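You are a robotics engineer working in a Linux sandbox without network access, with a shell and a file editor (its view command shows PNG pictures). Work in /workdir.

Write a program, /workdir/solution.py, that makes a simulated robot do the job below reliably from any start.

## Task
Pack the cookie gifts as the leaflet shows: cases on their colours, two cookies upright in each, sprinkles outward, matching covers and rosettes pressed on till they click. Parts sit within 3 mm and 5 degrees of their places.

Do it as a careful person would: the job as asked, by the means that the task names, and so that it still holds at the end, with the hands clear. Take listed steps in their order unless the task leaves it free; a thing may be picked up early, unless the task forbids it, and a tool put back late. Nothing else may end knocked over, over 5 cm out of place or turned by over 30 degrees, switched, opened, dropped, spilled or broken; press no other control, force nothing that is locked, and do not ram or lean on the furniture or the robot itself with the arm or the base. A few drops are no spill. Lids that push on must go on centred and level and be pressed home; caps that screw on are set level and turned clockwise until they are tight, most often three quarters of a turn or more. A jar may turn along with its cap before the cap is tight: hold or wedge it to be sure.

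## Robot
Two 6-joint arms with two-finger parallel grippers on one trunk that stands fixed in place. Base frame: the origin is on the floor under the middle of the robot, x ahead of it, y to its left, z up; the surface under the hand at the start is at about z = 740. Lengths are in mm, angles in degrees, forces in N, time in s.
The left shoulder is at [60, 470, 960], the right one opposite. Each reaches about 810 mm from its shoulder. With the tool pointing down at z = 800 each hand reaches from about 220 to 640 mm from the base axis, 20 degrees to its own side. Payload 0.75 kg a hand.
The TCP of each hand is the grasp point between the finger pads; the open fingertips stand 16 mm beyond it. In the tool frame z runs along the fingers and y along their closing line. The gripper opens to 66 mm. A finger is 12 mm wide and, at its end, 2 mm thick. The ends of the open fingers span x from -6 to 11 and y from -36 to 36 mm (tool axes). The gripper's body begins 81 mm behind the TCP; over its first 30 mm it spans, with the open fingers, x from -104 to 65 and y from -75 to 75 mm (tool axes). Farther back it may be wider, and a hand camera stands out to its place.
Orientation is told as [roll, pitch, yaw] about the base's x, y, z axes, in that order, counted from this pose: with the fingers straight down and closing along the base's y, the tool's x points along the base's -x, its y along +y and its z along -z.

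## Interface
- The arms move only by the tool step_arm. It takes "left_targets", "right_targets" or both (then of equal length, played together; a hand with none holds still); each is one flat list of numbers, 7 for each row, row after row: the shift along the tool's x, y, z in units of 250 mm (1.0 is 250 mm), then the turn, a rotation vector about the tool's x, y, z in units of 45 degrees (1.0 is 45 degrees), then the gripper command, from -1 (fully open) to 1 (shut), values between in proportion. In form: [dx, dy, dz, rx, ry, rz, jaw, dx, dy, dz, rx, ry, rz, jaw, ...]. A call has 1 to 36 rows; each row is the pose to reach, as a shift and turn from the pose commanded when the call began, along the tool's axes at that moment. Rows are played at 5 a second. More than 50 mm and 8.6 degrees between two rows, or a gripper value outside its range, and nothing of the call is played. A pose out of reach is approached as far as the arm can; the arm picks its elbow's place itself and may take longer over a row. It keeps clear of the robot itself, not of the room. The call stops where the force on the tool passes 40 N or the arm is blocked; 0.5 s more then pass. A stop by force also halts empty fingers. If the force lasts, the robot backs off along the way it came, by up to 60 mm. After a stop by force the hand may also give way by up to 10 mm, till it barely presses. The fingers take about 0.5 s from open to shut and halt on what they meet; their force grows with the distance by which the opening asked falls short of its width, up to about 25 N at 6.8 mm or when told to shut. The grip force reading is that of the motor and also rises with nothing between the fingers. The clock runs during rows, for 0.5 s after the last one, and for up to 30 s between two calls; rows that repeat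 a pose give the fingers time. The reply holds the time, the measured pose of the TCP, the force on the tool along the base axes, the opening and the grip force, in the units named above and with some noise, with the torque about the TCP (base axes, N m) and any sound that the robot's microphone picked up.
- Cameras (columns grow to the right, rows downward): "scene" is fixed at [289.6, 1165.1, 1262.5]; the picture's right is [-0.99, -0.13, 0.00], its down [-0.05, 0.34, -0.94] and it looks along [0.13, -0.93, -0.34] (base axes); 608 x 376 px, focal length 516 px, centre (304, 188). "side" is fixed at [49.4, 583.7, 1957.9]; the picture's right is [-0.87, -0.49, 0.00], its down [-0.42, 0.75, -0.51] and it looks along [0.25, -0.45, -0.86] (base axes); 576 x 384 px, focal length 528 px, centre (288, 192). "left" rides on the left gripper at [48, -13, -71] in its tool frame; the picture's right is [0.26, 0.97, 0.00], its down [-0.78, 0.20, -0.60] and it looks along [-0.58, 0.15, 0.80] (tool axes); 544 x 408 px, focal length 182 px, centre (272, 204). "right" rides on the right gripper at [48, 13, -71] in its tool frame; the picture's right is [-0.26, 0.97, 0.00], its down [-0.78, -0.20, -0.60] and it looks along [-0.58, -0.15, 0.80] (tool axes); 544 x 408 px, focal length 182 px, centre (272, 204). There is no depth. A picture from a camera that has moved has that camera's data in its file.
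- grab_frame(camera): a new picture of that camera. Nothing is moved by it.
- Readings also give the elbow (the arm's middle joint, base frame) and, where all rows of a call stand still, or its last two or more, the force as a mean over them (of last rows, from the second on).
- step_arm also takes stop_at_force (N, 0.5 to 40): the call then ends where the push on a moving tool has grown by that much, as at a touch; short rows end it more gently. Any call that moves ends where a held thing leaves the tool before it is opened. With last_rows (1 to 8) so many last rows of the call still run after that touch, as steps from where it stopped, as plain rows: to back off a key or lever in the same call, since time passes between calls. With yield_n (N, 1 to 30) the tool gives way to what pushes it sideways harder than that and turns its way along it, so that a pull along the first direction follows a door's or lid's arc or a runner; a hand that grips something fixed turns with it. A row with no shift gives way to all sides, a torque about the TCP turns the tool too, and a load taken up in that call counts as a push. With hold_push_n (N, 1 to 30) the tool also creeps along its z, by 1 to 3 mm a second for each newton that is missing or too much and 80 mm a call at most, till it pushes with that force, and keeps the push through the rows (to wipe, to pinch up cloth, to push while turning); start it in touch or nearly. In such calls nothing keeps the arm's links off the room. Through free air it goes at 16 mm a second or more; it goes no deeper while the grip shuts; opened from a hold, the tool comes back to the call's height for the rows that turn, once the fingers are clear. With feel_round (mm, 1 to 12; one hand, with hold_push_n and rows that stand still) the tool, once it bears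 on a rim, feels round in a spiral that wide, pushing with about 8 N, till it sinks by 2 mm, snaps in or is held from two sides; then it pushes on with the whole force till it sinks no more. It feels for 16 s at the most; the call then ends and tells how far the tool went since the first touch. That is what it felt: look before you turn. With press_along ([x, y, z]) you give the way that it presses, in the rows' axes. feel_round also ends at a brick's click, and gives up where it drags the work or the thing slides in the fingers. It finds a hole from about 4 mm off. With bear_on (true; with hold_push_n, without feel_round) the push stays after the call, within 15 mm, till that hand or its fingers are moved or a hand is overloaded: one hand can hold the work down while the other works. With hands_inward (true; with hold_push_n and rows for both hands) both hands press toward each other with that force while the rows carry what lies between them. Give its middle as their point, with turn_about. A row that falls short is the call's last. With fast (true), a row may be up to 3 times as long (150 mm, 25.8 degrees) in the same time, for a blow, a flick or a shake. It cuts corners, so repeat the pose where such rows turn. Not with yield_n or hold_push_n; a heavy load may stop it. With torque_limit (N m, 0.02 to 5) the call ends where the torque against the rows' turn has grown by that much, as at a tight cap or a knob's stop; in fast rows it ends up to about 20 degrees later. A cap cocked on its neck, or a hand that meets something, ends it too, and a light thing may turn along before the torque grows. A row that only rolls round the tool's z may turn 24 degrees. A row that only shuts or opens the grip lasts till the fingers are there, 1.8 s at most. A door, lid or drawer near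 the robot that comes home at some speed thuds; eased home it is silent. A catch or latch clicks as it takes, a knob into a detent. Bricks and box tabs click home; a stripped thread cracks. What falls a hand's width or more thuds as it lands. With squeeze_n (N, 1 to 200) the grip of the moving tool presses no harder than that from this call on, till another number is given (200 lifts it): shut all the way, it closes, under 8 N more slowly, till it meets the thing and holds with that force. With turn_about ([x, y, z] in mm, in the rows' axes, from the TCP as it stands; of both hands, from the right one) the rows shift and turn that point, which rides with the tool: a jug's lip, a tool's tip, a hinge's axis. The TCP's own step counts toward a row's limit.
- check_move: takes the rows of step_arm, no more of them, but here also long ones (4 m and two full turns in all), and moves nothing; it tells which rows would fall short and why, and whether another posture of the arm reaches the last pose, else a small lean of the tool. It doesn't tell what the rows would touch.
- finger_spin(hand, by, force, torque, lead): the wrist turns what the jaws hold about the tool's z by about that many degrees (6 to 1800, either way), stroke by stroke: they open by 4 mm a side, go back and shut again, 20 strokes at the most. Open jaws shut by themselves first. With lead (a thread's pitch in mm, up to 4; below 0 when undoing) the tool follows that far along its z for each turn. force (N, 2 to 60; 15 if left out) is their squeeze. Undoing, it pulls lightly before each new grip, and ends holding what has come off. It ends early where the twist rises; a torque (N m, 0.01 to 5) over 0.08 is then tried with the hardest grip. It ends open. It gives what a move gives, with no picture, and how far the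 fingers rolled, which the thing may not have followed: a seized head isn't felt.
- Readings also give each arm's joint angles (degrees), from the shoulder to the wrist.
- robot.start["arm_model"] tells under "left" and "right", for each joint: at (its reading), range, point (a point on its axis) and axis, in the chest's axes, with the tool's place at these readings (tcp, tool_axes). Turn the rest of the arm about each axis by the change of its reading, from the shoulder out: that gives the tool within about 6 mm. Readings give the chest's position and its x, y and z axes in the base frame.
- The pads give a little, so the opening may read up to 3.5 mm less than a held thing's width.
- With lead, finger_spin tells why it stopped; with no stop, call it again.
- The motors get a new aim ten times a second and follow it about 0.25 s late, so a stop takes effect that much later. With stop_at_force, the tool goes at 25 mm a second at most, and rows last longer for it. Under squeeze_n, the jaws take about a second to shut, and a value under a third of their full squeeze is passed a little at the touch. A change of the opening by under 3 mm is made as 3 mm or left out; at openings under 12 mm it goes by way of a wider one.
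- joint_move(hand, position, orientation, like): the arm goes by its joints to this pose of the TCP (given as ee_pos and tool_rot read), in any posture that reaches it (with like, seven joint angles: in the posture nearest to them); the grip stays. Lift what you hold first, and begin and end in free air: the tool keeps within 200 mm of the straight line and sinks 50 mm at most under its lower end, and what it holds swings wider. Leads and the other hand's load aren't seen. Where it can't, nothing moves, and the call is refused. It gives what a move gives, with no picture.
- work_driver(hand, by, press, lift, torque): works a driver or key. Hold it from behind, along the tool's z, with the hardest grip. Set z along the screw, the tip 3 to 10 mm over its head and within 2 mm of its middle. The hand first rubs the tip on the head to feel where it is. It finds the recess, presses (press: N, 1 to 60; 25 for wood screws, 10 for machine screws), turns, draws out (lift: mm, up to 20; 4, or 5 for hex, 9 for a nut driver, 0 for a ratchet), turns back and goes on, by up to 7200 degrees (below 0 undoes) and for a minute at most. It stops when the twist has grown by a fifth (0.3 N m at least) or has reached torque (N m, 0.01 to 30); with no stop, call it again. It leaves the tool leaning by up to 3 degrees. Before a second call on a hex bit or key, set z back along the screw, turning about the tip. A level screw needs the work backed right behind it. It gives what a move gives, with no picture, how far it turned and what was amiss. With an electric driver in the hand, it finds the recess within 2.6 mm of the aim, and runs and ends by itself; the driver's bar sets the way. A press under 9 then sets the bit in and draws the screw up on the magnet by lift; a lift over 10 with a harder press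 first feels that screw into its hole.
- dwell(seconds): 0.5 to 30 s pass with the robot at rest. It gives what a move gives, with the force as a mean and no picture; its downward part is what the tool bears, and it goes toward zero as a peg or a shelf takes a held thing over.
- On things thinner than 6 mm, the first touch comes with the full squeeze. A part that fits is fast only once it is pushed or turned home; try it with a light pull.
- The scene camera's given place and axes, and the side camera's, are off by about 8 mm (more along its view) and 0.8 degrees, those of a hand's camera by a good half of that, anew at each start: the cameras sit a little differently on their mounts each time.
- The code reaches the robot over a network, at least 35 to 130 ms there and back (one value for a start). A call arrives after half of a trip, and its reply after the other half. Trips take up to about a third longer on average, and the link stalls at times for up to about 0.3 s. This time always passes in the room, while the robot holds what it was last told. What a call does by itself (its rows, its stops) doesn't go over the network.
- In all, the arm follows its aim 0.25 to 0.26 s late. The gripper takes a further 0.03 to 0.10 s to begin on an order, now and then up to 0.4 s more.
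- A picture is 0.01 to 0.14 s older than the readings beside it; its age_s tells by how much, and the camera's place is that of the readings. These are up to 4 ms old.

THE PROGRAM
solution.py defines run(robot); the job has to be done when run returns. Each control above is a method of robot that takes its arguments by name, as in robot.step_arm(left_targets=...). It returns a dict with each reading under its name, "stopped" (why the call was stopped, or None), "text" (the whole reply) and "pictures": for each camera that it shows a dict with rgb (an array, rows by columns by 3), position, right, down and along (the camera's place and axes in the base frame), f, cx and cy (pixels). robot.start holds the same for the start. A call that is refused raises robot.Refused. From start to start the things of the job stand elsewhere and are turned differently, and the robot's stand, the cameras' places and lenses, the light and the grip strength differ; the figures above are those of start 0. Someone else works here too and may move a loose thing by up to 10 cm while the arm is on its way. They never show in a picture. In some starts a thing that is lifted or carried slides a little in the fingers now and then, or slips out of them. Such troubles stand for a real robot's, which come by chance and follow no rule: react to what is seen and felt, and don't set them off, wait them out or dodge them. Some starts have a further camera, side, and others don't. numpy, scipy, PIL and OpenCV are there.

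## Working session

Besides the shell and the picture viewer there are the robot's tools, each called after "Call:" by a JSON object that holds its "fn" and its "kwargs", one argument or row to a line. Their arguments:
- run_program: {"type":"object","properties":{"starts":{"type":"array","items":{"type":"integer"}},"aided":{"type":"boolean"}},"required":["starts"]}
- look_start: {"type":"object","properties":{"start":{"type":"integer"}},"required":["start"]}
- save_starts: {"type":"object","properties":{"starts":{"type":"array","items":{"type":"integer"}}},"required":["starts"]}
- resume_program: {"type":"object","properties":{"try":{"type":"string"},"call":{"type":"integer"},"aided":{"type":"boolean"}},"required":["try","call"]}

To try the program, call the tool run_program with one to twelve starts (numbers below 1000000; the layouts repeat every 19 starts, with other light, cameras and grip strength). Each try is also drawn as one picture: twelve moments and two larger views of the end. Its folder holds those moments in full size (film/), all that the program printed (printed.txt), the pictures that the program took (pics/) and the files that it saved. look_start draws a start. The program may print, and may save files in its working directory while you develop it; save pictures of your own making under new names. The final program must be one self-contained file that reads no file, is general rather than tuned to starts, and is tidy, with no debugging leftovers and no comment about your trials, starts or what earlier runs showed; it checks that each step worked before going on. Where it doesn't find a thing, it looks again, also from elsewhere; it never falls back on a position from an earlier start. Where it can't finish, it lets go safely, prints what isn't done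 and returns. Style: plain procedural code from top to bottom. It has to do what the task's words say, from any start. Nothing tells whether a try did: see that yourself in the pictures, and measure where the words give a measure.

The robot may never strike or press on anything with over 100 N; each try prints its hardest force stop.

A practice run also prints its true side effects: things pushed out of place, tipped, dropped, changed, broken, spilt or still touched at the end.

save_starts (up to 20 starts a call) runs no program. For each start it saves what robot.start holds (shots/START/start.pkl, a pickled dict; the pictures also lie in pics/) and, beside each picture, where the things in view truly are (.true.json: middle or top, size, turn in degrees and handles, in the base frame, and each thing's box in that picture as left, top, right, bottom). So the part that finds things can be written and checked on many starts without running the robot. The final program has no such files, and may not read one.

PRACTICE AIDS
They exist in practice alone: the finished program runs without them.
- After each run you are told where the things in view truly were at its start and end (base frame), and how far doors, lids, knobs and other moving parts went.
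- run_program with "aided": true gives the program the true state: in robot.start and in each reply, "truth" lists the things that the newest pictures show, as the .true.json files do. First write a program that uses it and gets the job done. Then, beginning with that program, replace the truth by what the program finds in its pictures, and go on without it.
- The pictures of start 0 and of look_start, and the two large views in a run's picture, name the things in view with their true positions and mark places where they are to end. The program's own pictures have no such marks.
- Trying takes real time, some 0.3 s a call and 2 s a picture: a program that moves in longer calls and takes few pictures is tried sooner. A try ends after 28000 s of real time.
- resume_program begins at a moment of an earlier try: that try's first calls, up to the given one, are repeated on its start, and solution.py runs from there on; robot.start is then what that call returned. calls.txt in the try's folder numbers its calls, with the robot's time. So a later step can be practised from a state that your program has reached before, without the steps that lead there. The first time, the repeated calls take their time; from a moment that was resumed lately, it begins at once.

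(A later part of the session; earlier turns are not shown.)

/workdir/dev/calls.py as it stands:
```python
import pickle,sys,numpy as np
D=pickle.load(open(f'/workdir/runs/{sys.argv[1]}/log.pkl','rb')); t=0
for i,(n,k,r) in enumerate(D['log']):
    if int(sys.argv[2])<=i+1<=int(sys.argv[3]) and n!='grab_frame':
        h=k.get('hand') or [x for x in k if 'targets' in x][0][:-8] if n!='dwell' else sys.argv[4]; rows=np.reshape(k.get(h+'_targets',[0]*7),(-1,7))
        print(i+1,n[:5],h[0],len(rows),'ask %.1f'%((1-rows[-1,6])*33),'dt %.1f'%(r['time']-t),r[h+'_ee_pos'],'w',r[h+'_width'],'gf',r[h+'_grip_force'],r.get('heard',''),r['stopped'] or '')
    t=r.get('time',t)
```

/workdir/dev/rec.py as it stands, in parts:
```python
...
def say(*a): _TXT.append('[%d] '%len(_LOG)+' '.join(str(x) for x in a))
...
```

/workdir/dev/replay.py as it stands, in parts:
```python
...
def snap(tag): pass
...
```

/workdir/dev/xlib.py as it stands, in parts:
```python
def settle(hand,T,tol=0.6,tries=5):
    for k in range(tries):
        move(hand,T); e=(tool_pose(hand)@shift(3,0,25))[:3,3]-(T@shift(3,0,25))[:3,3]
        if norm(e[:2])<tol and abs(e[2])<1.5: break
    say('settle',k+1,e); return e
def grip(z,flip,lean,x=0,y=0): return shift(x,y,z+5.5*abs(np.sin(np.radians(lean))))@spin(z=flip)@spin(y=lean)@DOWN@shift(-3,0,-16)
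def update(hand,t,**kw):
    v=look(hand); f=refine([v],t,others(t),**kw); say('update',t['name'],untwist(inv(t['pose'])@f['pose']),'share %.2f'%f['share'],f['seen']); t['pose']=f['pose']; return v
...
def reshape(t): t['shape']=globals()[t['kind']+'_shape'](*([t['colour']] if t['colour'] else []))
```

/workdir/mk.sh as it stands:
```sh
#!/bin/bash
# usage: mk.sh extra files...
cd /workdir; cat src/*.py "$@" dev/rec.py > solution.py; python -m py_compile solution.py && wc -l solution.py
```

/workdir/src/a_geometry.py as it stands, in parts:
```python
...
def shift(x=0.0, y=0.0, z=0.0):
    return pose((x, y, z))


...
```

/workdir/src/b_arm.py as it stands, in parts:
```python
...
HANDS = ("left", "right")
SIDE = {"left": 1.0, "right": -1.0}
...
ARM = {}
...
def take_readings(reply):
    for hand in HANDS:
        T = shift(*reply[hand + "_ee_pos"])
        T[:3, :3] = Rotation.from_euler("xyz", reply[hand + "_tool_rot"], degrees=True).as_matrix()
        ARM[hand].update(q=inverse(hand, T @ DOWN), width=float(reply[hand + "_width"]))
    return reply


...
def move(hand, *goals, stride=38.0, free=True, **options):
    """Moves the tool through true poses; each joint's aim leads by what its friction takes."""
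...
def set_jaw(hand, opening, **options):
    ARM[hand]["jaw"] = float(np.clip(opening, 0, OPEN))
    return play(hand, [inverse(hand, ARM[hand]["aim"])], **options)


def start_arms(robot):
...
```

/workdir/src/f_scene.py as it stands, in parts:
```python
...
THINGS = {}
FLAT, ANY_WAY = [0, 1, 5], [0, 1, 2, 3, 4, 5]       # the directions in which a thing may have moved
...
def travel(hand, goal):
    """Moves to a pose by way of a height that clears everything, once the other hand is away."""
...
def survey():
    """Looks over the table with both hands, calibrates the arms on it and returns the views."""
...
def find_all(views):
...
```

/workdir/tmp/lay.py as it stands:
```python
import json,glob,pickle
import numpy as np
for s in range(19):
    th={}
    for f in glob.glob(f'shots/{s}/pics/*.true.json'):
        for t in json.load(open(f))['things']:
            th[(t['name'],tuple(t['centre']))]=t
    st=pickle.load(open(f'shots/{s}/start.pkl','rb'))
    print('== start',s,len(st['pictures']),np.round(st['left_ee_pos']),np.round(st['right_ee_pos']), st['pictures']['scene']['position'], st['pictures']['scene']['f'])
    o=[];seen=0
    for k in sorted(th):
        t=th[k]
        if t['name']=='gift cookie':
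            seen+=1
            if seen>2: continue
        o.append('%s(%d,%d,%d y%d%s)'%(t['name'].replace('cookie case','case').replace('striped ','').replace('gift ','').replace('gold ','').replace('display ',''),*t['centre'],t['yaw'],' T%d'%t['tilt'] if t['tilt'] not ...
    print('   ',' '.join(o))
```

```bash
cd /workdir && cat dev/replay.py dev/x2.py && python dev/calls.py 009_start6 1 200 left | cut -c1-150 | awk 'NR<=130'
```

```text
import pickle, numpy as np, cv2, glob, sys, os, json
np.set_printoptions(precision=2,suppress=True,linewidth=200)
class End(BaseException): pass
_IDX={}
def loadpic(run,n,c,meta):
    if run not in _IDX: _IDX[run]=[(f,json.load(open(f))) for f in sorted(glob.glob(run+'/pics/*.json'),key=lambda f:int(os.path.basename(f).split('_')[0])) if 'true' not in f]
    f=[f for f,j in _IDX[run] if f.endswith(c+'.json') and np.allclose(j['position'],meta['position'],atol=.06) and abs(j.get('age_s',0)-meta.get('age_s',0))<6e-4]
    d=dict(meta); d['file']=f[0][:-5]+'.png'; d['rgb']=cv2.imread(d['file'])[...,::-1].copy(); return d
class Fake:
    class Refused(Exception): pass
    def __init__(s,run,hook=None):
        D=pickle.load(open(run+'/log.pkl','rb')); s.run=run; s.log=D['log']; s.n=0; s.hook=hook; s.snap=D['snap']; s.start=dict(D['start'])
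        s.base=0
        if os.path.exists(run+'/calls.txt'): s.base=len(open(run+'/calls.txt').read().strip().split('\n'))-len(s.log)
        s.start['pictures']={c:loadpic(run,s.base,c,p) for c,p in s.start['pictures'].items() if c in('left','right') and not s.base}
    def __getattr__(s,name):
        def f(**kw):
            if s.n>=len(s.log): raise End('log ended')
            n,k,r=s.log[s.n]
            if n!=name: raise End(f'call {s.n+1}: {name} instead of {n}')
            s.n+=1; r=dict(r)
            if 'refused' in r: raise s.Refused(r['refused'])
            r['pictures']={c:loadpic(s.run,s.n+s.base,c,p) for c,p in r['pictures'].items()}
            if s.hook: s.hook(s.n,name,kw,r)
            return r
        return f
def source(*extra):
    return ''.join(open(f).read() for f in sorted(glob.glob('/workdir/src/*.py'))+list(extra))
from PIL import Image
sys.path.insert(0,'/workdir/dev'); from mont import mont
def views_of(run):
    F=Fake(run); start_arms(F); V=[]
    while F.n<len(F.log):
        n,k,r=F.log[F.n]
        if n=='grab_frame': V.append(look(k['camera'])); V[-1]['n']=F.n
        else:
            F.n+=1
            if 'left_width' in r: take_readings(r)
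    return F,V
def overlay(view,items,sc=2,mask=False,col=(0,0,255)):
    im=cv2.resize(np.clip(view['image'],0,255).astype(np.uint8),None,fx=sc,fy=sc,interpolation=cv2.INTER_CUBIC)
    if mask: m=cv2.resize(finger_mask(view),None,fx=sc,fy=sc)>.5; im[m,1]=im[m,1]//2+60
    for form,seen,solids in items:
        for u in outline(view,form,seen,solids)[1]: cv2.circle(im,tuple(int(v) for v in np.round((u+.5)*sc*4-2)),4,col,-1,cv2.LINE_AA,2)
    return im
def truth_of(st):
    o={}
    for f in glob.glob(f'/workdir/shots/{st%19}/pics/*.true.json'):
        for t in json.load(open(f))['things']: o[(t['name'],tuple(t['centre']))]=t
    return list(o.values())
TXT=[]
def say(*a): TXT.append(' '.join(str(x) for x in a))
def snap(tag): pass
def replay(run,upto=None,src=None):
    """Runs the run's own program on its log; every refine is recorded in FITS."""
    global FITS,F
    s=src or open(run+'/solution.py').read().split('# ======== development wrapper')[0]; exec(s,globals()); FITS=[]; F=Fake(run); rf=refine; lk=look; ROBOT['truth']=None
    if upto: F.log=F.log[:upto]
    def refine2(views,thing,oth,*a,**k):
        f=rf(views,thing,oth,*a,**k); FITS.append(dict(n=views[-1].get('n'),views=views,thing=dict(thing),others=[dict(o) for o in oth],fit=f)); return f
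    def look2(h): v=lk(h); v['n']=F.n; VIEWS[F.n]=v; return v
    globals().update(refine=refine2,look=look2,VIEWS={})
    try: globals()['run'](F)
    except End as e: print('replay:',e)
    globals().update(refine=rf,look=lk)
def showfit(n,sc=1.4,crop=(0,0,544,300)):
    v=VIEWS[n]; it=[(f['thing']['shape'],inv(view_camera(v))@f['fit']['pose'],blockers(v,f['others'])) for f in FITS if f['n']==n]
    im=overlay(v,it,sc); c=[int(x*sc) for x in crop]; return im[c[1]:c[3],c[0]:c[2]]

def run(robot):
    start_arms(robot); find_all(survey()); snap('found')
    for t in THINGS.values(): say(t['name'],t['pose'][:3,3],'%.1f'%yaw_of(t['pose']))
    S=THINGS['stand']; h='right'
    g=grip(13.5,90,0,x=46)
    ARM[h]['jaw']=36
    travel(h,S['pose']@g@shift(z=-50)); update(h,S); tru('stand')
    move(h,S['pose']@g,stride=10); settle(h,S['pose']@g,1.5,3)
    r=set_jaw(h,0,squeeze_n=200); st('shut',h,r); S['held']=inv(tool_pose(h))@S['pose']
    goal=level(348,0,BOARD_Z,-90)@inv(S['held'])
    r=move(h,goal,stride=10); st('drag',h,r,goal); settle(h,goal,1.5,2); S['pose']=level(348,0,BOARD_Z,-90); update(h,S); tru('stand')
    set_jaw(h,36); move(h,shift(z=60)@tool_pose(h),stride=15); update(h,S); tru('stand'); snap('dragged')
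    C=THINGS['pink case']; rels=[shift(-92,0,POCKET_FLOOR)@spin(z=a) for a in(0,180)]
    h,g,pl=choose(HANDS,C['pose'],[S['pose']@r for r in rels],9.5); rel=inv(S['pose'])@pl
    take(h,C,g,66,200); tru('pink case')
    G=over(h,C,S,rel,9); snap('case over')
    for z in(7,4,0,-2): r=move(h,shift(z=z)@G,stride=3,free=False); st('down %d'%z,h,r,G)
    look(h); tru('pink case'); tru('stand')
    r=set_jaw(h,66); st('open',h,r,G); move(h,tool_pose(h)@shift(z=-50),stride=12); C['pose']=S['pose']@rel; update(h,C); tru('pink case'); snap('case in')
    for s in(1,-1):
        K=min([t for t in THINGS.values() if t['kind']=='cookie' and t['pose'][0,3]>420 and t['pose'][1,3]>0],key=lambda t:t['pose'][0,3]); K['free']=FLAT
        rel=shift(0,s*SLOT_Y,SLOT_FLOOR)@spin(z=0 if s>0 else 180)
        h,g,pl=choose(['left'],K['pose'],[C['pose']@rel],38)
        take(h,K,g,22,5); tru('gift cookie',K['pose'])
        G=over(h,K,C,rel,20)
        for z in(14,7,3,0,-1.5): r=move(h,shift(z=z)@G,stride=3,free=False); st('down %d'%z,h,r,G)
        look(h); tru('gift cookie',G)
        r=set_jaw(h,16); st('open',h,r,G); move(h,shift(z=40)@tool_pose(h),stride=8); K['pose']=C['pose']@rel; look(h); tru('gift cookie',G); snap('cookie in')
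1 step_ r 23 ask 66.0 dt 53.3 [262.0, -494.4, 998.4] w 65.9 gf 0.1  
2 step_ l 20 ask 22.0 dt 4.6 [462.7, 204.4, 835.4] w 22.1 gf 0.1  
4 step_ l 5 ask 22.0 dt 1.6 [462.9, 206.4, 805.6] w 22.1 gf 0.3  
5 step_ l 2 ask 22.0 dt 0.9 [462.4, 206.2, 805.2] w 22.1 gf 0.1  
6 step_ l 1 ask 13.0 dt 1.0 [462.5, 206.3, 805.4] w 13.0 gf 0.0  
7 step_ l 1 ask 8.5 dt 0.9 [462.4, 206.3, 805.5] w 8.4 gf 0.5  
8 step_ l 1 ask 13.0 dt 1.8 [462.3, 206.2, 805.7] w 13.4 gf 0.1  
9 step_ l 1 ask 8.0 dt 0.7 [462.3, 206.1, 805.7] w 8.8 gf 0.1  
10 step_ l 1 ask 13.0 dt 0.8 [462.1, 205.9, 805.9] w 12.8 gf 0.1  
11 step_ l 1 ask 7.5 dt 1.1 [463.1, 206.2, 805.8] w 11.8 gf 0.0 crash 
12 step_ l 1 ask 22.0 dt 1.0 [463.0, 206.0, 805.8] w 21.6 gf 0.0  
13 step_ l 3 ask 22.0 dt 1.1 [462.5, 206.6, 844.6] w 21.6 gf 0.0  
14 step_ l 9 ask 22.0 dt 2.4 [498.8, 206.8, 837.0] w 21.6 gf 0.0  
16 step_ l 5 ask 22.0 dt 1.7 [499.4, 206.0, 805.3] w 21.6 gf 0.0  
17 step_ l 2 ask 22.0 dt 0.9 [497.6, 207.5, 803.0] w 21.6 gf 0.0  
18 step_ l 2 ask 22.0 dt 1.0 [498.1, 206.8, 804.0] w 21.6 gf 0.1  
19 step_ l 2 ask 22.0 dt 0.9 [499.0, 205.9, 806.2] w 21.6 gf 0.0  
20 step_ l 2 ask 22.0 dt 0.9 [499.5, 205.5, 806.3] w 21.6 gf 0.0  
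21 step_ l 1 ask 22.0 dt 0.8 [499.5, 205.5, 806.2] w 21.6 gf 0.1  
22 step_ l 1 ask 7.0 dt 1.5 [498.2, 205.4, 805.9] w 6.7 gf 0.1 crash stopped in row 1 (left hand): the held thing left the tool; the commanded pose is
23 step_ l 1 ask 22.0 dt 1.8 [498.7, 205.0, 805.6] w 21.6 gf 0.0  
24 step_ l 3 ask 22.0 dt 1.1 [500.9, 203.6, 855.5] w 21.6 gf 0.0  
25 step_ l 8 ask 22.0 dt 2.2 [539.1, 206.7, 847.3] w 21.6 gf 0.0  
27 step_ l 7 ask 22.0 dt 2.0 [538.3, 203.8, 815.2] w 21.6 gf 0.1  
28 step_ l 2 ask 22.0 dt 0.9 [537.0, 204.3, 813.4] w 21.6 gf 0.0  
29 step_ l 2 ask 22.0 dt 1.0 [536.6, 204.9, 812.6] w 21.6 gf 0.1  
30 step_ l 2 ask 22.0 dt 0.9 [535.8, 205.5, 811.1] w 21.6 gf 0.1  
31 step_ l 2 ask 22.0 dt 1.0 [535.8, 205.6, 810.8] w 21.6 gf 0.1  
32 step_ l 1 ask 13.0 dt 0.7 [535.7, 205.7, 810.6] w 12.6 gf 0.1  
33 step_ l 1 ask 7.0 dt 1.4 [533.8, 205.7, 808.1] w 7.6 gf 0.0 crash stopped in row 1 (left hand): the held thing left the tool; the commanded pose is
35 step_ l 9 ask 7.0 dt 2.4 [535.1, 204.6, 871.5] w 7.6 gf 0.0  
37 step_ l 36 ask 7.0 dt 7.8 [515.5, 205.6, 877.2] w 7.6 gf 0.1  
38 step_ l 9 ask 7.0 dt 2.4 [535.7, 206.2, 852.5] w 7.6 gf 0.1  
40 step_ l 2 ask 7.0 dt 1.0 [536.5, 205.2, 829.9] w 7.6 gf 0.1  
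41 step_ l 2 ask 7.0 dt 0.9 [536.6, 205.3, 828.3] w 7.6 gf 0.1  
42 step_ l 2 ask 7.0 dt 1.0 [535.8, 205.6, 827.3] w 7.6 gf 0.0  
43 step_ l 2 ask 7.0 dt 0.9 [535.7, 205.7, 826.6] w 7.6 gf 0.0  
44 step_ l 2 ask 7.0 dt 0.9 [535.5, 205.5, 826.4] w 7.6 gf 0.1  
45 step_ l 7 ask 7.0 dt 2.0 [533.7, 205.8, 815.3] w 7.6 gf 0.0  
46 step_ l 6 ask 7.0 dt 1.7 [535.1, 204.7, 809.5] w 7.6 gf 0.1  
47 step_ l 4 ask 7.0 dt 1.4 [534.9, 204.8, 807.4] w 7.6 gf 0.0  
48 step_ l 4 ask 7.0 dt 1.3 [534.9, 204.7, 804.1] w 7.6 gf 0.0  
49 step_ l 4 ask 7.0 dt 1.4 [533.8, 205.2, 801.0] w 7.6 gf 0.1  
50 step_ l 4 ask 7.0 dt 1.3 [534.7, 204.8, 799.8] w 7.6 gf 0.0  
52 step_ l 1 ask 22.0 dt 1.0 [534.1, 205.4, 797.5] w 22.5 gf 0.1  
53 step_ l 4 ask 22.0 dt 1.5 [535.2, 205.9, 849.1] w 22.5 gf 0.1  
54 step_ l 21 ask 22.0 dt 4.7 [258.9, 494.4, 998.6] w 22.5 gf 0.1  
55 step_ r 21 ask 22.0 dt 4.8 [468.6, -249.8, 833.8] w 22.1 gf 0.1  
57 step_ r 5 ask 22.0 dt 1.6 [468.3, -247.9, 802.8] w 22.1 gf 0.1  
58 step_ r 2 ask 22.0 dt 1.0 [468.7, -248.1, 802.8] w 22.1 gf 0.0  
59 step_ r 2 ask 22.0 dt 0.9 [469.5, -248.1, 803.3] w 22.1 gf 0.1  
60 step_ r 1 ask 13.0 dt 1.0 [469.8, -247.9, 803.7] w 13.0 gf 0.0  
61 step_ r 1 ask 8.5 dt 0.7 [470.5, -247.7, 804.1] w 8.4 gf 0.7  
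62 step_ r 1 ask 13.0 dt 0.9 [472.0, -247.1, 805.3] w 13.2 gf 0.1  
63 step_ r 1 ask 8.0 dt 1.7 [472.1, -247.0, 805.7] w 11.5 gf 0.2  
64 step_ r 1 ask 13.0 dt 0.8 [471.9, -246.6, 805.9] w 14.5 gf 0.1  
65 step_ r 1 ask 7.5 dt 0.9 [472.0, -246.6, 806.2] w 8.2 gf 3.5  
66 step_ r 1 ask 13.0 dt 1.0 [472.1, -246.5, 806.4] w 13.0 gf 0.1  
67 step_ r 1 ask 7.0 dt 0.7 [472.5, -246.5, 806.4] w 8.0 gf 5.6  
68 step_ r 1 ask 13.0 dt 0.9 [472.5, -246.5, 806.6] w 13.0 gf 0.1  
69 step_ r 1 ask 7.0 dt 0.8 [472.6, -246.5, 806.7] w 8.0 gf 6.3  
70 step_ r 1 ask 13.0 dt 0.9 [472.6, -246.5, 806.9] w 13.0 gf 0.0  
71 step_ r 1 ask 6.5 dt 1.0 [472.5, -246.8, 806.9] w 8.0 gf 7.4  
72 step_ r 1 ask 13.0 dt 0.9 [472.5, -246.8, 807.0] w 13.0 gf 0.0  
73 step_ r 1 ask 6.0 dt 1.0 [472.5, -246.8, 807.1] w 7.3 gf 23.0 crash 
74 step_ r 1 ask 22.0 dt 0.9 [472.6, -246.7, 807.3] w 22.5 gf 0.0  
75 step_ r 3 ask 22.0 dt 1.2 [469.6, -248.8, 843.8] w 22.5 gf 0.0  
76 step_ r 9 ask 22.0 dt 2.3 [505.0, -249.2, 833.2] w 22.5 gf 0.0  
78 step_ r 5 ask 22.0 dt 1.6 [506.9, -250.3, 802.6] w 22.5 gf 0.1  
79 step_ r 2 ask 22.0 dt 1.0 [508.0, -250.4, 804.3] w 22.5 gf 0.0  
80 step_ r 2 ask 22.0 dt 0.9 [509.9, -249.4, 806.0] w 22.5 gf 0.1  
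81 step_ r 2 ask 22.0 dt 0.9 [508.0, -250.5, 803.1] w 22.5 gf 0.1  
82 step_ r 2 ask 22.0 dt 1.0 [508.9, -250.0, 805.2] w 22.5 gf 0.0  
83 step_ r 1 ask 22.0 dt 0.7 [509.1, -250.0, 805.5] w 22.5 gf 0.0  
84 step_ r 1 ask 7.0 dt 1.0 [509.1, -250.0, 806.2] w 8.2 gf 4.4  
85 step_ r 1 ask 22.0 dt 1.0 [509.6, -250.2, 806.5] w 22.1 gf 0.0  
86 step_ r 1 ask 7.0 dt 0.9 [509.2, -250.5, 806.8] w 8.0 gf 5.7  
87 step_ r 1 ask 22.0 dt 0.9 [509.8, -250.7, 807.2] w 22.1 gf 0.1  
88 step_ r 1 ask 6.5 dt 1.0 [509.8, -250.6, 807.4] w 8.0 gf 6.2  
89 step_ r 1 ask 22.0 dt 0.9 [510.0, -250.5, 807.7] w 22.1 gf 0.0  
90 step_ r 1 ask 6.5 dt 1.0 [510.1, -250.7, 807.9] w 8.0 gf 6.1  
91 step_ r 1 ask 22.0 dt 0.9 [510.2, -250.6, 808.1] w 22.1 gf 0.0  
92 step_ r 1 ask 6.0 dt 1.0 [510.3, -250.6, 808.3] w 7.3 gf 23.8 crash 
93 step_ r 1 ask 22.0 dt 0.9 [510.5, -250.5, 808.5] w 22.5 gf 0.0  
94 step_ r 3 ask 22.0 dt 1.1 [508.3, -250.1, 843.1] w 22.5 gf 0.0  
95 step_ r 9 ask 22.0 dt 2.4 [540.9, -247.0, 831.4] w 22.5 gf 0.0  
97 step_ r 5 ask 22.0 dt 1.6 [542.6, -243.5, 802.3] w 22.5 gf 0.0  
98 step_ r 2 ask 22.0 dt 1.0 [543.1, -243.9, 802.7] w 22.5 gf 0.2  
99 step_ r 2 ask 22.0 dt 0.9 [543.1, -243.9, 802.9] w 22.5 gf 0.1  
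100 step_ r 2 ask 22.0 dt 1.0 [543.9, -243.5, 804.8] w 22.5 gf 0.0  
101 step_ r 1 ask 13.0 dt 1.1 [544.0, -243.4, 805.1] w 13.4 gf 0.1  
102 step_ r 1 ask 7.0 dt 0.8 [544.4, -243.2, 805.2] w 8.2 gf 3.9  
104 step_ r 9 ask 7.0 dt 2.4 [543.5, -243.9, 862.5] w 8.2 gf 3.3  
106 step_ r 36 ask 7.0 dt 7.8 [523.4, -244.4, 869.8] w 8.2 gf 3.5  
107 step_ r 9 ask 7.0 dt 2.3 [543.0, -244.2, 842.7] w 8.2 gf 4.2  
109 step_ r 2 ask 7.0 dt 1.1 [541.7, -244.5, 820.1] w 8.2 gf 3.5  
110 step_ r 2 ask 7.0 dt 0.9 [542.6, -244.7, 820.4] w 8.2 gf 3.6  
111 step_ r 2 ask 7.0 dt 1.0 [544.1, -244.1, 823.4] w 8.2 gf 3.8  
112 step_ r 6 ask 7.0 dt 1.8 [543.2, -244.9, 812.5] w 8.2 gf 4.5  
113 step_ r 5 ask 7.0 dt 1.5 [544.0, -243.6, 805.1] w 8.2 gf 4.3  
114 step_ r 3 ask 7.0 dt 1.1 [544.5, -242.3, 803.7] w 8.2 gf 4.1  
115 step_ r 3 ask 7.0 dt 1.2 [543.8, -243.3, 800.2] w 8.2 gf 4.3  
116 step_ r 2 ask 7.0 dt 0.9 [545.0, -243.1, 799.2] w 8.2 gf 4.2  
117 step_ r 3 ask 7.0 dt 1.2 [543.1, -244.3, 793.8] w 8.2 gf 4.2  
119 step_ r 1 ask 22.0 dt 1.4 [543.1, -244.4, 793.9] w 22.3 gf 0.1  
120 step_ r 3 ask 22.0 dt 1.2 [544.2, -244.6, 843.9] w 22.3 gf 0.0  
```

View /workdir/start0/pics/000_side.png

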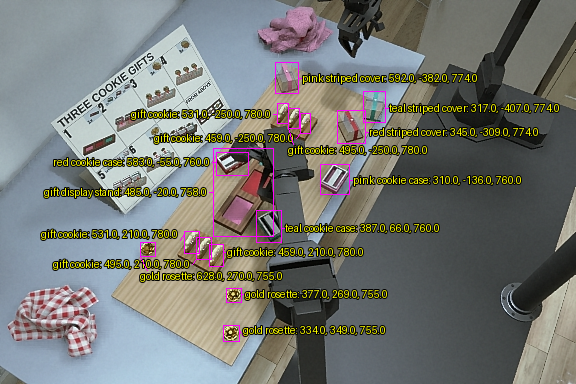

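```bash
cd /workdir && cat > dev/grips.py <<'E'
import pickle,sys,numpy as np
D=pickle.load(open(f'/workdir/runs/{sys.argv[1]}/log.pkl','rb')); t=0; last={}
for i,(n,k,r) in enumerate(D['log']):
    if n=='step_arm':
        h=[x for x in k if 'targets' in x][0][:-8]; rows=np.reshape(k[h+'_targets'],(-1,7)); ask=(1-rows[-1,6])*33
        o={a:b for a,b in k.items() if 'targets' not in a}
        if abs(ask-last.get(h,66))>.01 or 'heard' in r or o:
            print(i+1,h[0],len(rows),'ask %.1f'%ask,o,'dt %.1f'%(r['time']-t),'w',r[h+'_width'],'gf',r[h+'_grip_force'],r.get('heard',''),(r['stopped'] or '')[:60])
        last[h]=ask
    t=r.get('time',t)
E
python dev/grips.py 007_start6; echo; python dev/grips.py 008_start6; python - <<'E'
import pickle
D=pickle.load(open('/workdir/runs/009_start6/log.pkl','rb'))
for i in (10,21,62,66): print(D['log'][i][2]['text'][:900]); print()
E
python tmp/lay.py | cut -c1-260
```

```text
29 r 26 ask 36.0 {} dt 9.6 w 35.9 gf 0.0  
33 r 1 ask 0.0 {'squeeze_n': 200} dt 0.9 w 18.9 gf 31.6  
38 r 1 ask 36.0 {} dt 1.0 w 35.9 gf 0.0  
41 r 26 ask 66.0 {} dt 5.9 w 65.9 gf 0.1  
48 r 1 ask 0.0 {'squeeze_n': 200} dt 1.5 w 48.5 gf 31.5  
67 r 1 ask 66.0 {} dt 1.1 w 65.5 gf 0.0  
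71 l 19 ask 22.0 {} dt 4.3 w 21.8 gf 0.3  
79 l 1 ask 0.0 {'squeeze_n': 5} dt 1.8 w 6.1 gf 17.6 crash 
96 l 1 ask 16.0 {} dt 1.4 w 16.0 gf 0.0  
99 l 36 ask 22.0 {} dt 7.8 w 22.1 gf 0.1  
108 l 1 ask 0.0 {'squeeze_n': 5} dt 1.6 w 7.8 gf 11.4  
125 l 1 ask 16.0 {} dt 1.9 w 15.8 gf 0.1  

2 l 20 ask 22.0 {} dt 4.6 w 22.1 gf 0.1  
6 l 1 ask 12.0 {} dt 1.0 w 12.2 gf 0.1  
7 l 1 ask 7.0 {} dt 0.9 w 8.0 gf 5.5  
8 l 1 ask 6.0 {} dt 0.8 w 6.5 gf 21.0 crash 
9 l 1 ask 22.0 {} dt 1.2 w 21.6 gf 0.0  
16 l 1 ask 0.0 {'squeeze_n': 2} dt 1.5 w 8.4 gf 4.1  
17 l 1 ask 0.0 {'squeeze_n': 3} dt 0.8 w 8.4 gf 3.8  
18 l 1 ask 0.0 {'squeeze_n': 4} dt 0.7 w 8.4 gf 4.0  
19 l 1 ask 0.0 {'squeeze_n': 6} dt 0.7 w 8.4 gf 3.1  
20 l 1 ask 0.0 {'squeeze_n': 8} dt 0.8 w 6.1 gf 17.8 crash 
21 l 1 ask 22.0 {} dt 1.3 w 22.1 gf 0.0  
28 l 1 ask 0.0 {'squeeze_n': 4} dt 1.8 w 6.5 gf 18.9 crash 
29 l 1 ask 22.0 {} dt 2.2 w 21.6 gf 0.0  
32 r 21 ask 22.0 {} dt 4.7 w 22.5 gf 0.0  
37 r 1 ask 12.0 {} dt 1.0 w 12.4 gf 0.0  
38 r 1 ask 7.0 {} dt 0.7 w 8.2 gf 4.2  
39 r 1 ask 6.0 {} dt 0.9 w 7.3 gf 23.0  
40 r 1 ask 5.0 {} dt 0.8 w 7.3 gf 22.9  
41 r 1 ask 4.0 {} dt 0.7 w 7.3 gf 22.9  
42 r 1 ask 3.0 {} dt 0.8 w 7.3 gf 27.4 crash 
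43 r 1 ask 22.0 {} dt 0.9 w 22.3 gf 0.1  
52 r 1 ask 0.0 {'squeeze_n': 2} dt 1.7 w 7.6 gf 18.1  
53 r 1 ask 0.0 {'squeeze_n': 3} dt 0.8 w 7.6 gf 17.7  
54 r 1 ask 0.0 {'squeeze_n': 4} dt 0.8 w 7.6 gf 18.3  
55 r 1 ask 0.0 {'squeeze_n': 6} dt 0.8 w 7.6 gf 18.2  
56 r 1 ask 0.0 {'squeeze_n': 8} dt 0.7 w 7.6 gf 18.7  
57 r 1 ask 0.0 {'squeeze_n': 10} dt 0.7 w 7.6 gf 18.2  
58 r 1 ask 0.0 {'squeeze_n': 13} dt 0.8 w 7.6 gf 18.6  
59 r 1 ask 0.0 {'squeeze_n': 16} dt 0.7 w 7.6 gf 18.4  
60 r 1 ask 0.0 {'squeeze_n': 20} dt 0.8 w 7.6 gf 17.9  
61 r 1 ask 0.0 {'squeeze_n': 25} dt 0.7 w 7.3 gf 26.9 crash 
62 r 1 ask 22.0 {} dt 0.9 w 22.3 gf 0.1  
71 r 1 ask 0.0 {'squeeze_n': 4} dt 1.8 w 7.6 gf 19.6 crash 
72 r 1 ask 22.0 {} dt 0.9 w 22.5 gf 0.1  
time: 66.7
left_ee_pos: [463.1, 206.2, 805.8]
left_tool_rot: [0.3, 1.2, -88.7]
left_ft_force: [-0.8, 1.1, -0.9]
left_mean force: [0.6, -0.43, 0.04]
left_moment: [-0.04, -0.12, -0.02]
left_width: 11.8
left_grip_force: 0.0
left_joint angles: [33.7, 37.1, 0.0, 84.7, -1.3, 58.7, -54.4]
left_elbow: [250.1, 343.1, 1163.9]
right_ee_pos: [260.4, -494.2, 997.9]
right_tool_rot: [-2.0, -0.1, -0.3]
right_ft_force: [2.9, 0.1, 0.0]
right_mean force: [3.02, -0.02, 0.08]
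right_moment: [-0.09, -0.07, 0.01]
right_width: 65.9
right_grip_force: 0.0
right_joint angles: [-4.9, -29.2, 0.0, 129.5, -2.1, 79.5, -4.2]
right_elbow: [-34.1, -462.0, 1251.0]
left joints allow a turn about the tool's z of: [120.0, -230.0]
chest position: [0.2, -0.1, 960.0]
chest axes: [[1.0, 0.0, 0.0], [0.0, 1.0, 0.0], [0.0, 0.0, 1.0]]
heard: crash

time: 78.9
left_ee_pos: [498.2, 205.4, 805.9]
left_tool_rot: [0.2, 1.3, -88.7]
left_ft_force: [-4.4, 2.8, -0.4]
left_mean force: [-3.15, 2.2, 2.31]
left_moment: [-0.06, -0.24, -0.04]
left_width: 6.7
left_grip_force: 0.1
left_joint angles: [31.6, 42.4, 0.0, 74.5, -1.4, 63.6, -56.5]
left_elbow: [269.9, 340.9, 1141.0]
right_ee_pos: [259.9, -494.7, 997.6]
right_tool_rot: [-2.1, -0.1, -0.4]
right_ft_force: [-1.2, 0.8, -1.7]
right_mean force: [3.58, -0.88, -0.08]
right_moment: [0.04, -0.14, -0.01]
right_width: 65.9
right_grip_force: 0.1
right_joint angles: [-4.9, -29.3, 0.0, 129.6, -2.2, 79.5, -4.2]
right_elbow: [-34.9, -462.1, 1250.9]
left joints allow a turn about the tool's z of: [110.0, -230.0]
chest position: [0.2, -0.1, 960.0]
chest axes: [[1.0, 0.0, 0.0], [0.0, 1.0, 0.0], [0.0, 0.0, 1.0]]
heard: crash
stopped in row 1 (left hand): the held thing left the tool; the commanded pose is now 

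time: 138.1
left_ee_pos: [257.1, 494.3, 997.7]
left_tool_rot: [0.5, 0.5, 1.0]
left_ft_force: [2.9, 1.2, -0.2]
left_mean force: [3.03, 0.05, 0.07]
left_moment: [0.07, -0.13, -0.04]
left_width: 22.5
left_grip_force: 0.2
left_joint angles: [-6.4, -29.3, 0.0, 129.6, -0.6, 80.3, -5.3]
left_elbow: [-34.0, 458.8, 1251.1]
right_ee_pos: [472.1, -247.0, 805.7]
right_tool_rot: [-1.8, 0.9, 90.9]
right_ft_force: [2.6, 1.0, -3.0]
right_mean force: [2.24, 1.5, -3.4]
right_moment: [0.09, -0.13, 0.0]
right_width: 11.5
right_grip_force: 0.2
right_joint angles: [29.2, 34.1, 0.0, 90.4, -2.1, 54.4, -60.6]
right_elbow: [250.1, -364.2, 1175.1]
right joints allow a turn about the tool's z of: [230.0, -110.0]
chest position: [0.2, -0.1, 960.0]
chest axes: [[1.0, 0.0, 0.0], [0.0, 1.0, 0.0], [0.0, 0.0, 1.0]]

time: 141.5
left_ee_pos: [256.8, 494.2, 997.7]
left_tool_rot: [0.5, 0.5, 1.1]
left_ft_force: [3.1, -0.7, 0.3]
left_mean force: [3.01, 0.28, -0.11]
left_moment: [0.07, -0.11, 0.01]
left_width: 22.5
left_grip_force: 0.1
left_joint angles: [-6.4, -29.4, 0.0, 129.6, -0.6, 80.3, -5.3]
left_elbow: [-35.0, 458.8, 1250.8]
right_ee_pos: [472.5, -246.5, 806.4]
right_tool_rot: [-1.9, 0.9, 90.9]
right_ft_force: [4.1, 2.3, 0.7]
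right_mean force: [4.08, 2.31, -0.76]
right_moment: [0.01, 0.08, -0.04]
right_width: 8.0
right_grip_force: 5.6
right_joint angles: [29.1, 34.0, 0.0, 90.4, -2.1, 54.4, -60.6]
right_elbow: [250.1, -364.2, 1175.1]
right joints allow a turn about the tool's z of: [230.0, -110.0]
chest position: [0.2, -0.1, 960.0]
chest axes: [[1.0, 0.0, 0.0], [0.0, 1.0, 0.0], [0.0, 0.0, 1.0]]

== start 0 4 [346.  65. 960.] [ 363. -325. 1058.] [ 289.6 1165.1 1262.5] 516.5
    cookie(459,-250,780 y-90) cookie(459,210,780 y-90) stand(485,-20,758 y-90) rosette(334,349,755 y25) rosette(377,269,755 y8) rosette(628,270,755 y-71) pink case(310,-136,760 y87) pink cover(592,-382,774 y-45) red case(583,-55,760 y-116) red cover(345,-309,7
== start 1 4 [387. 154. 962.] [ 363. -205.  997.] [ 152.5 -802.8 1133.3] 516.5
    cookie(459,-150,780 y-90) cookie(459,310,780 y-90) stand(544,103,758 y114) rosette(348,350,755 y-16) rosette(626,346,755 y20) rosette(646,468,752 y-41 T18) pink case(307,-10,760 y78) pink cover(448,-349,774 y90) red case(356,209,760 y-170) red cover(603,-2
== start 2 4 [350.  34. 959.] [ 390. -326.  984.] [  153.  -1317.7  1390.4] 516.5
    cookie(453,137,780 y-89) cookie(460,-323,780 y-89) stand(482,-92,758 y-89) rosette(299,292,755 y21) rosette(495,233,755 y5) rosette(507,296,755 y96) pink case(316,-189,760 y-121) pink cover(486,-549,771 y87 T8) red case(581,-12,760 y-91) red cover(656,-437
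== start 3 4 [349.  45. 959.] [ 412. -434. 1032.] [  55.8 -922.5 1209.4] 485.0
    cookie(459,-300,780 y-90) cookie(459,160,780 y-90) stand(485,-70,758 y-90) rosette(324,238,755 y112) rosette(612,265,755 y-2) rosette(682,210,747 y-115) pink case(342,-288,760 y-97) pink cover(425,-535,770 y-95 T7) red case(595,-21,760 y-31) red cover(648,
== start 4 4 [ 264.  117. 1084.] [ 400. -230. 1024.] [ 255.5  930.1 1098.2] 495.6
    cookie(459,-150,780 y-90) cookie(459,310,780 y-90) stand(533,63,758 y83) rosette(297,346,755 y-1) rosette(444,432,755 y-164) rosette(630,444,755 y-159) pink case(335,-3,760 y89) pink cover(322,-342,774 y88) red case(384,261,760 y132) red cover(665,-307,771
== start 5 4 [342.  85. 982.] [ 416. -334. 1010.] [  17.1 -878.5 1065.6] 516.5
    cookie(459,-250,780 y-90) cookie(459,210,780 y-90) stand(485,-20,758 y-90) rosette(484,310,755 y-113) rosette(631,325,755 y133) rosette(645,262,752 y-161 T19) pink case(582,-57,760 y-13) pink cover(473,-476,770 y179 T10) red case(349,219,760 y129) red cove
== start 6 4 [ 285.   46. 1044.] [ 430. -269. 1013.] [  134.2 -1274.2  1246. ] 516.5
    cookie(460,208,780 y-89) cookie(470,-252,780 y-89) stand(491,-22,758 y-89) rosette(352,318,755 y29) rosette(609,249,755 y-157) rosette(626,337,755 y-45) pink case(351,-278,760 y77) pink cover(379,-374,774 y-82) red case(333,218,760 y43) red cover(627,-295,
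== start 7 4 [ 327.  132. 1012.] [ 332. -116.  987.] [  78.3 1178.8 1340.7] 516.5
    cookie(454,-145,780 y-91) cookie(463,315,780 y-91) stand(485,85,758 y-91) rosette(373,451,755 y46) rosette(385,345,755 y-153) rosette(582,430,755 y-55) pink case(323,-157,760 y-103) pink cover(469,-342,774 y-92) red case(318,248,760 y63) red cover(618,-265
== start 8 4 [ 349.   43. 1016.] [ 327. -261. 1048.] [ 329.3  809.3 1088.8] 465.2
    cookie(455,-252,780 y-91) cookie(460,208,780 y-91) stand(483,-22,758 y-91) rosette(327,312,755 y22) rosette(549,299,755 y-161) rosette(619,266,755 y121) pink case(318,-219,760 y-134) pink cover(462,-448,774 y104) red case(345,141,760 y96) red cover(598,-32
== start 9 4 [ 288.   -0. 1034.] [ 360. -408. 1027.] [ 100.2  742.5 1123.9] 446.2
    cookie(409,-300,780 y-90) cookie(409,160,780 y-90) stand(450,-97,758 y93) rosette(277,297,755 y66) rosette(406,251,755 y-176) rosette(552,197,755 y97) pink case(335,-237,760 y-126) pink cover(414,-481,774 y92) red case(278,64,760 y-178) red cover(606,-324,
== start 10 4 [ 333.  116. 1040.] [ 348. -231. 1075.] [ 120.1 -777.7 1248.9] 516.5
    cookie(461,-238,780 y-90) cookie(461,222,780 y-90) stand(426,62,758 y176) rosette(348,282,755 y102) rosette(365,340,755 y127) rosette(483,299,755 y88) pink case(338,-142,760 y-80) pink cover(532,-379,774 y-11) red case(602,-35,760 y8) red cover(655,-318,77
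== start 11 4 [ 327.  134. 1056.] [ 274.  -90. 1084.] [ 114.4  947.2 1093.9] 475.4
    cookie(409,-100,780 y-90) cookie(409,360,780 y-90) stand(407,99,758 y170) rosette(373,503,755 y-70) rosette(416,435,755 y2) rosette(597,379,752 y161 T18) pink case(283,-143,760 y-127) pink cover(452,-279,774 y-9) red case(465,236,760 y-96) red cover(562,-2
== start 12 4 [345.  65. 960.] [ 460. -320.  984.] [  200.6 -1218.2  1201.5] 516.5
    cookie(409,-200,780 y-90) cookie(409,260,780 y-90) stand(435,30,758 y-90) rosette(268,283,755 y-23) rosette(497,342,755 y-114) rosette(576,334,755 y180) pink case(264,-103,760 y174) pink cover(560,-146,774 y-118) red case(337,223,760 y-103) red cover(316,-
== start 13 4 [347.  62. 990.] [ 356. -218. 1036.] [ 210.8 -860.2 1268.2] 448.0
    cookie(461,-245,780 y-90) cookie(462,215,780 y-90) stand(488,-15,758 y-90) rosette(336,348,755 y-96) rosette(459,312,755 y-10) rosette(522,299,755 y-81) pink case(339,-246,760 y-64) pink cover(666,-291,770 y-177 T7) red case(610,136,760 y129) red cover(645
== start 14 4 [ 279.   75. 1046.] [ 361. -210. 1050.] [ 105.   887.7 1214.8] 476.3
    cookie(448,296,780 y-89) cookie(455,-164,780 y-89) stand(478,67,758 y-89) rosette(336,413,755 y-145) rosette(479,380,755 y-117) rosette(598,366,755 y113) pink case(376,-66,760 y-15) pink cover(613,-200,774 y-145) red case(336,67,760 y105) red cover(350,-31
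== start 15 4 [ 341.   90. 1035.] [ 384. -298. 1032.] [ 249.4 -971.1 1220.3] 466.4
    cookie(459,-250,780 y-90) cookie(459,210,780 y-90) stand(485,-20,758 y-90) rosette(365,323,755 y-135) rosette(455,317,755 y-174) rosette(681,305,747 y-14) pink case(343,-265,760 y-85) pink cover(490,-475,771 y45 T7) red case(577,-13,760 y91) red cover(663,
== start 16 4 [348.  48. 960.] [ 388. -288. 1038.] [ 160.9 -890.1 1168.4] 516.5
    cookie(460,-243,780 y-91) cookie(470,217,780 y-91) stand(491,-14,758 y-91) rosette(362,263,755 y-98) rosette(561,292,755 y73) rosette(638,288,755 y-58) pink case(328,-246,760 y-77) pink cover(479,-442,774 y-14) red case(386,205,760 y-1) red cover(563,-380,
== start 17 4 [ 348.   52. 1020.] [ 449. -330. 1015.] [ 197.7 -838.9 1229.1] 458.5
    cookie(454,-238,780 y-90) cookie(455,222,780 y-90) stand(481,-8,758 y-90) rosette(299,363,755 y85) rosette(321,272,755 y130) rosette(502,327,755 y-27) pink case(359,-227,760 y-27) pink cover(516,-344,774 y-34) red case(360,4,760 y117) red cover(652,-311,77
== start 18 4 [346.  64. 994.] [ 444. -309. 1026.] [ 246.9 -936.1 1120. ] 516.5
    cookie(453,-203,780 y-90) cookie(453,257,780 y-90) stand(540,18,758 y-111) rosette(302,394,755 y143) rosette(348,322,755 y-167) rosette(486,382,755 y18) pink case(324,-236,760 y-111) pink cover(580,-339,774 y-173) red case(607,226,760 y-15) red cover(496,-
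```

```bash
cd /workdir && cat > solution.py <<'E'
import numpy as np
def run(robot):
    out=open('say.txt','w'); T=[0]
    def go(asks,dz=0,**o):
        rows=np.ravel([[0,0,dz*(k+1)/len(asks)/250,0,0,0,1-a/33] for k,a in enumerate(asks)]).tolist()
        r=robot.step_arm(left_targets=rows,right_targets=rows,**o); return rd(r)
    def rd(r):
        s='%.1f:%.1f/%.1f'%(r['time']-T[0],r['left_width'],r['right_width']); T[0]=r['time']; return s
    def dw(): return rd(robot.dwell(seconds=0.5))
    for frm in (22,13,10.2):
        for a in (9,8,7.5,7,6.7,6.4,6.1,5.8,4):
            go([30]); s=go([frm]); print(frm,s,'->',a,go([a]),dw(),dw(),file=out)
    z=1
    for frm in (22,13):
        for a in (8,7.5,7,6.5):
            go([30]); s=go([frm]); z=-z; print('mv',frm,s,'->',a,go([a],dz=2*z),dw(),dw(),file=out)
    for a in (8,7.5,7,6.5):
        go([30]); s=go([13]); print('ramp',s,'->',a,go(np.linspace(13,a,8)),dw(),dw(),file=out)
    go([30]); print('steps',[ (a,go([a])) for a in (20,19,18,17,16,15,14,13,12,11,10,9,8,7,6.5,6,5)],file=out)
    for a in (8,7,6.5):
        go([30]); s=go([22]); print('sq3',s,'->',a,go([a],squeeze_n=3),dw(),dw(),file=out)
    out.close()
E
python -m py_compile solution.py
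```

```text
(no output)
```

Call:
{"fn": "run_program", "kwargs": {
  "starts": [6]
}}

```text
start 6: the program ran to its end; ended at 246 s after 228 calls; force stops 0; side effects: none; picture: runs/010_start6/film.png
truly, at the start (base frame, mm): gift display stand middle [491.0, -22.0, 758.0], turned -89.0 degrees; pink cookie case middle [351.0, -278.0, 760.0], turned 77.0 degrees; gift cookie middle [460.0, 208.0, 780.0], turned -89.0 degrees; gift cookie middle [470.0, -252.0, 780.0], turned -89.0 degrees; red cookie case middle [333.0, 218.0, 760.0], turned 43.0 degrees; gift cookie middle [496.0, 208.0, 780.0], turned -89.0 degrees; gift cookie middle [506.0, -252.0, 780.0], turned -89.0 degrees; teal cookie case middle [594.0, 76.0, 760.0], turned 69.0 degrees; gift cookie middle [532.0, 209.0, 780.0], turned -89.0 degrees; gift cookie middle [542.0, -251.0, 780.0], turned -89.0 degrees; pink striped cover middle [379.0, -374.0, 774.0], turned -82.0 degrees; gold rosette middle [352.0, 318.0, 755.0], turned 29.0 degrees; red striped cover middle [627.0, -295.0, 774.0], turned 154.0 degrees; gold rosette middle [609.0, 249.0, 755.0], turned -157.0 degrees; teal striped cover middle [349.0, -479.0, 770.0], turned 174.0 degrees; gold rosette middle [626.0, 337.0, 755.0], turned -45.0 degrees
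truly, at the end (base frame, mm): gift display stand middle [491.0, -22.0, 758.0], turned -89.0 degrees; pink cookie case middle [351.0, -278.0, 760.0], turned 77.0 degrees; gift cookie middle [460.0, 208.0, 780.0], turned -89.0 degrees; gift cookie middle [470.0, -252.0, 780.0], turned -89.0 degrees; red cookie case middle [333.0, 218.0, 760.0], turned 43.0 degrees; gift cookie middle [496.0, 208.0, 780.0], turned -89.0 degrees; gift cookie middle [506.0, -252.0, 780.0], turned -89.0 degrees; teal cookie case middle [594.0, 76.0, 760.0], turned 69.0 degrees; gift cookie middle [532.0, 209.0, 780.0], turned -89.0 degrees; gift cookie middle [542.0, -251.0, 780.0], turned -89.0 degrees; pink striped cover middle [379.0, -374.0, 774.0], turned -82.0 degrees; gold rosette middle [352.0, 318.0, 755.0], turned 29.0 degrees; red striped cover middle [627.0, -295.0, 774.0], turned 154.0 degrees; gold rosette middle [609.0, 249.0, 755.0], turned -157.0 degrees; teal striped cover middle [349.0, -479.0, 770.0], turned 174.0 degrees; gold rosette middle [626.0, 337.0, 755.0], turned -45.0 degrees
```

```bash
cd /workdir && cat runs/010_start6/say.txt
```

```text
22 1.0:22.1/22.1 -> 9 0.9:8.0/8.0 1.1:8.0/8.0 1.0:8.0/8.0
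22 0.9:22.1/22.1 -> 8 1.0:8.0/8.0 1.0:8.0/8.0 1.0:8.0/8.0
22 0.9:22.1/22.1 -> 7.5 1.0:8.0/8.0 1.0:8.0/8.0 1.0:8.0/8.0
22 0.9:22.1/22.1 -> 7 1.0:6.1/6.1 1.0:6.1/6.1 1.0:6.1/6.1
22 0.9:22.1/22.1 -> 6.7 1.0:6.1/6.1 1.1:6.1/6.1 1.0:6.1/6.1
22 1.0:22.1/22.1 -> 6.4 0.9:6.1/6.1 1.1:6.1/6.1 1.0:6.1/6.1
22 0.7:22.1/22.1 -> 6.1 0.9:6.1/6.1 1.1:6.1/6.1 1.0:6.1/6.1
22 0.9:22.1/22.1 -> 5.8 0.9:6.1/6.1 1.1:6.1/6.1 1.0:6.1/6.1
22 0.7:22.1/22.1 -> 4 0.9:4.0/4.0 1.1:4.0/4.0 1.0:4.0/4.0
13 0.9:13.0/13.0 -> 9 1.1:8.0/8.0 1.0:8.0/8.0 1.0:8.0/8.0
13 0.9:13.0/13.0 -> 8 1.0:8.0/8.0 1.0:8.0/8.0 1.1:8.0/8.0
13 0.9:13.0/13.0 -> 7.5 1.0:8.0/8.0 1.0:8.0/8.0 1.1:8.0/8.0
13 0.9:13.0/13.0 -> 7 1.0:6.1/6.1 1.0:6.1/6.1 1.1:6.1/6.1
13 1.0:13.0/13.0 -> 6.7 0.9:6.1/6.1 1.1:6.1/6.1 1.0:6.1/6.1
13 0.9:13.0/13.0 -> 6.4 1.0:6.1/6.1 1.0:6.1/6.1 1.1:6.1/6.1
13 1.0:13.0/13.0 -> 6.1 0.9:6.1/6.1 1.1:6.1/6.1 1.0:6.1/6.1
13 0.9:13.0/13.0 -> 5.8 1.0:6.1/6.1 1.0:6.1/6.1 1.0:6.1/6.1
13 0.9:13.0/13.0 -> 4 0.9:4.0/4.0 1.1:4.0/4.0 1.1:4.0/4.0
10.2 0.9:10.1/10.1 -> 9 0.8:10.1/10.1 1.0:10.1/10.1 1.0:10.1/10.1
10.2 0.9:10.1/10.1 -> 8 1.3:8.0/8.4 1.0:8.0/8.4 1.0:8.0/8.4
10.2 1.1:10.1/10.5 -> 7.5 1.2:8.0/6.9 1.1:8.0/6.9 1.0:8.0/6.9
10.2 1.0:10.1/9.9 -> 7 1.2:7.3/7.8 1.1:7.3/7.8 1.0:7.3/7.8
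10.2 1.0:10.5/9.4 -> 6.7 1.2:6.7/6.9 1.1:6.7/6.9 1.0:6.7/6.9
10.2 1.0:9.4/9.9 -> 6.4 1.2:5.5/5.7 1.0:5.5/5.7 1.1:5.5/5.7
10.2 0.9:10.5/10.5 -> 6.1 1.2:6.7/5.7 1.0:6.7/5.7 1.1:6.7/5.7
10.2 1.0:9.7/10.7 -> 5.8 1.1:5.2/5.5 1.1:5.2/5.5 1.0:5.2/5.5
10.2 1.0:10.3/10.5 -> 4 0.9:4.6/4.8 1.1:4.6/4.8 1.0:4.6/4.8
mv 22 1.0:21.6/21.8 -> 8 1.2:7.1/7.8 1.1:7.1/7.8 1.0:7.1/7.8
mv 22 0.9:22.3/21.8 -> 7.5 0.8:8.4/7.6 1.0:8.4/7.6 1.0:8.4/7.6
mv 22 0.9:21.4/21.4 -> 7 1.3:6.9/7.1 1.0:6.9/7.1 1.1:6.9/7.1
mv 22 1.0:22.1/22.1 -> 6.5 1.2:6.1/6.1 1.1:6.1/6.1 1.0:6.1/6.1
mv 13 0.9:13.0/13.0 -> 8 1.2:8.0/8.4 1.1:8.0/8.4 1.0:8.0/8.4
mv 13 0.9:13.0/13.2 -> 7.5 1.3:8.0/6.5 1.0:8.0/6.5 1.1:8.0/6.5
mv 13 1.1:13.0/12.6 -> 7 1.2:8.0/6.9 1.1:8.0/6.9 1.0:8.0/6.9
mv 13 0.9:12.8/13.0 -> 6.5 1.2:5.9/6.1 1.1:5.9/6.1 1.0:5.9/6.1
ramp 1.1:12.8/13.0 -> 8 2.8:9.7/8.6 1.0:9.7/8.6 1.0:9.7/8.6
ramp 1.0:12.6/12.6 -> 7.5 2.8:8.4/8.8 1.0:8.4/8.8 1.0:8.4/8.8
ramp 0.9:13.2/12.8 -> 7 2.4:6.3/7.8 1.0:6.3/7.8 1.0:6.3/7.8
ramp 0.9:13.4/12.8 -> 6.5 2.8:6.5/8.0 1.0:6.5/8.0 1.1:6.5/8.0
steps [(20, '0.9:19.5/19.9'), (19, '0.8:19.5/19.9'), (18, '1.2:19.5/17.0'), (17, '1.3:16.6/17.0'), (16, '0.7:16.6/17.0'), (15, '1.3:16.6/14.1'), (14, '0.7:13.4/14.1'), (13, '0.7:13.4/14.1'), (12, '1.3:13.4/10.9'), (11, '1.2:10.7/10.9'), (10, '1.2:10.7/9.9'), (9, '1.0:8.0/9.9'), (8, '1.2:8.0/7.8'), (7, '0.8:8.0/7.8'), (6.5, '0.7:8.0/7.8'), (6, '1.2:5.5/7.8'), (5, '1.3:5.5/5.5')]
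sq3 0.7:22.5/22.5 -> 8 1.5:9.2/8.8 1.1:9.2/8.8 1.0:9.2/8.8
sq3 1.1:23.1/20.8 -> 7 2.1:6.7/7.6 1.0:6.7/7.6 1.1:6.7/7.6
sq3 0.9:22.9/20.8 -> 6.5 2.1:6.3/5.5 1.0:6.3/5.5 1.0:6.3/5.5
```

```bash
cd /workdir && cat > dev/x4.py <<'E'

def run(robot):
    start_arms(robot); find_all(survey()); snap('found')
    for h in HANDS:
      ks=sorted([t for t in THINGS.values() if t['kind']=='cookie' and (t['pose'][1,3]-THINGS['board']['pose'][1,3])*SIDE[h]>0],key=lambda t:t['pose'][0,3])
      for K,(sq,ask) in zip(ks,((2,7.05),(4,6.9),(5,6.3))):
        K['free']=FLAT; g=grip(38,180 if h=='left' else 0,0); ARM[h]['jaw']=22
        travel(h,K['pose']@g@shift(z=-30)); update(h,K); move(h,K['pose']@g,stride=10); G=K['pose']@g; o=[]
        for dy,n in((0,7),(1.5,3),(-1.5,3),(3,2)):
            settle(h,G@shift(y=dy),0.7,3); o.append('|')
            for i in range(n):
                t0=set_jaw(h,(16,19,22)[i%3])['time']; r=set_jaw(h,ask,squeeze_n=sq); r2=robot.dwell(seconds=.5); take_readings(r2)
                o.append('%.1f/%.0f'%(r2[h+'_width'],r2[h+'_grip_force'])+('' if abs(r[h+'_width']-r2[h+'_width'])<.3 else '(%.1f)'%r[h+'_width']))
                if 'heard' in r or 'heard' in r2: o.append('CRASH'); break
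            set_jaw(h,22)
            if o[-1]=='CRASH': break
        say('RES',h,sq,ask,' '.join(o))
        move(h,shift(z=40)@G)
E
./mk.sh dev/xlib.py dev/x4.py
```

```text
851 solution.py
```

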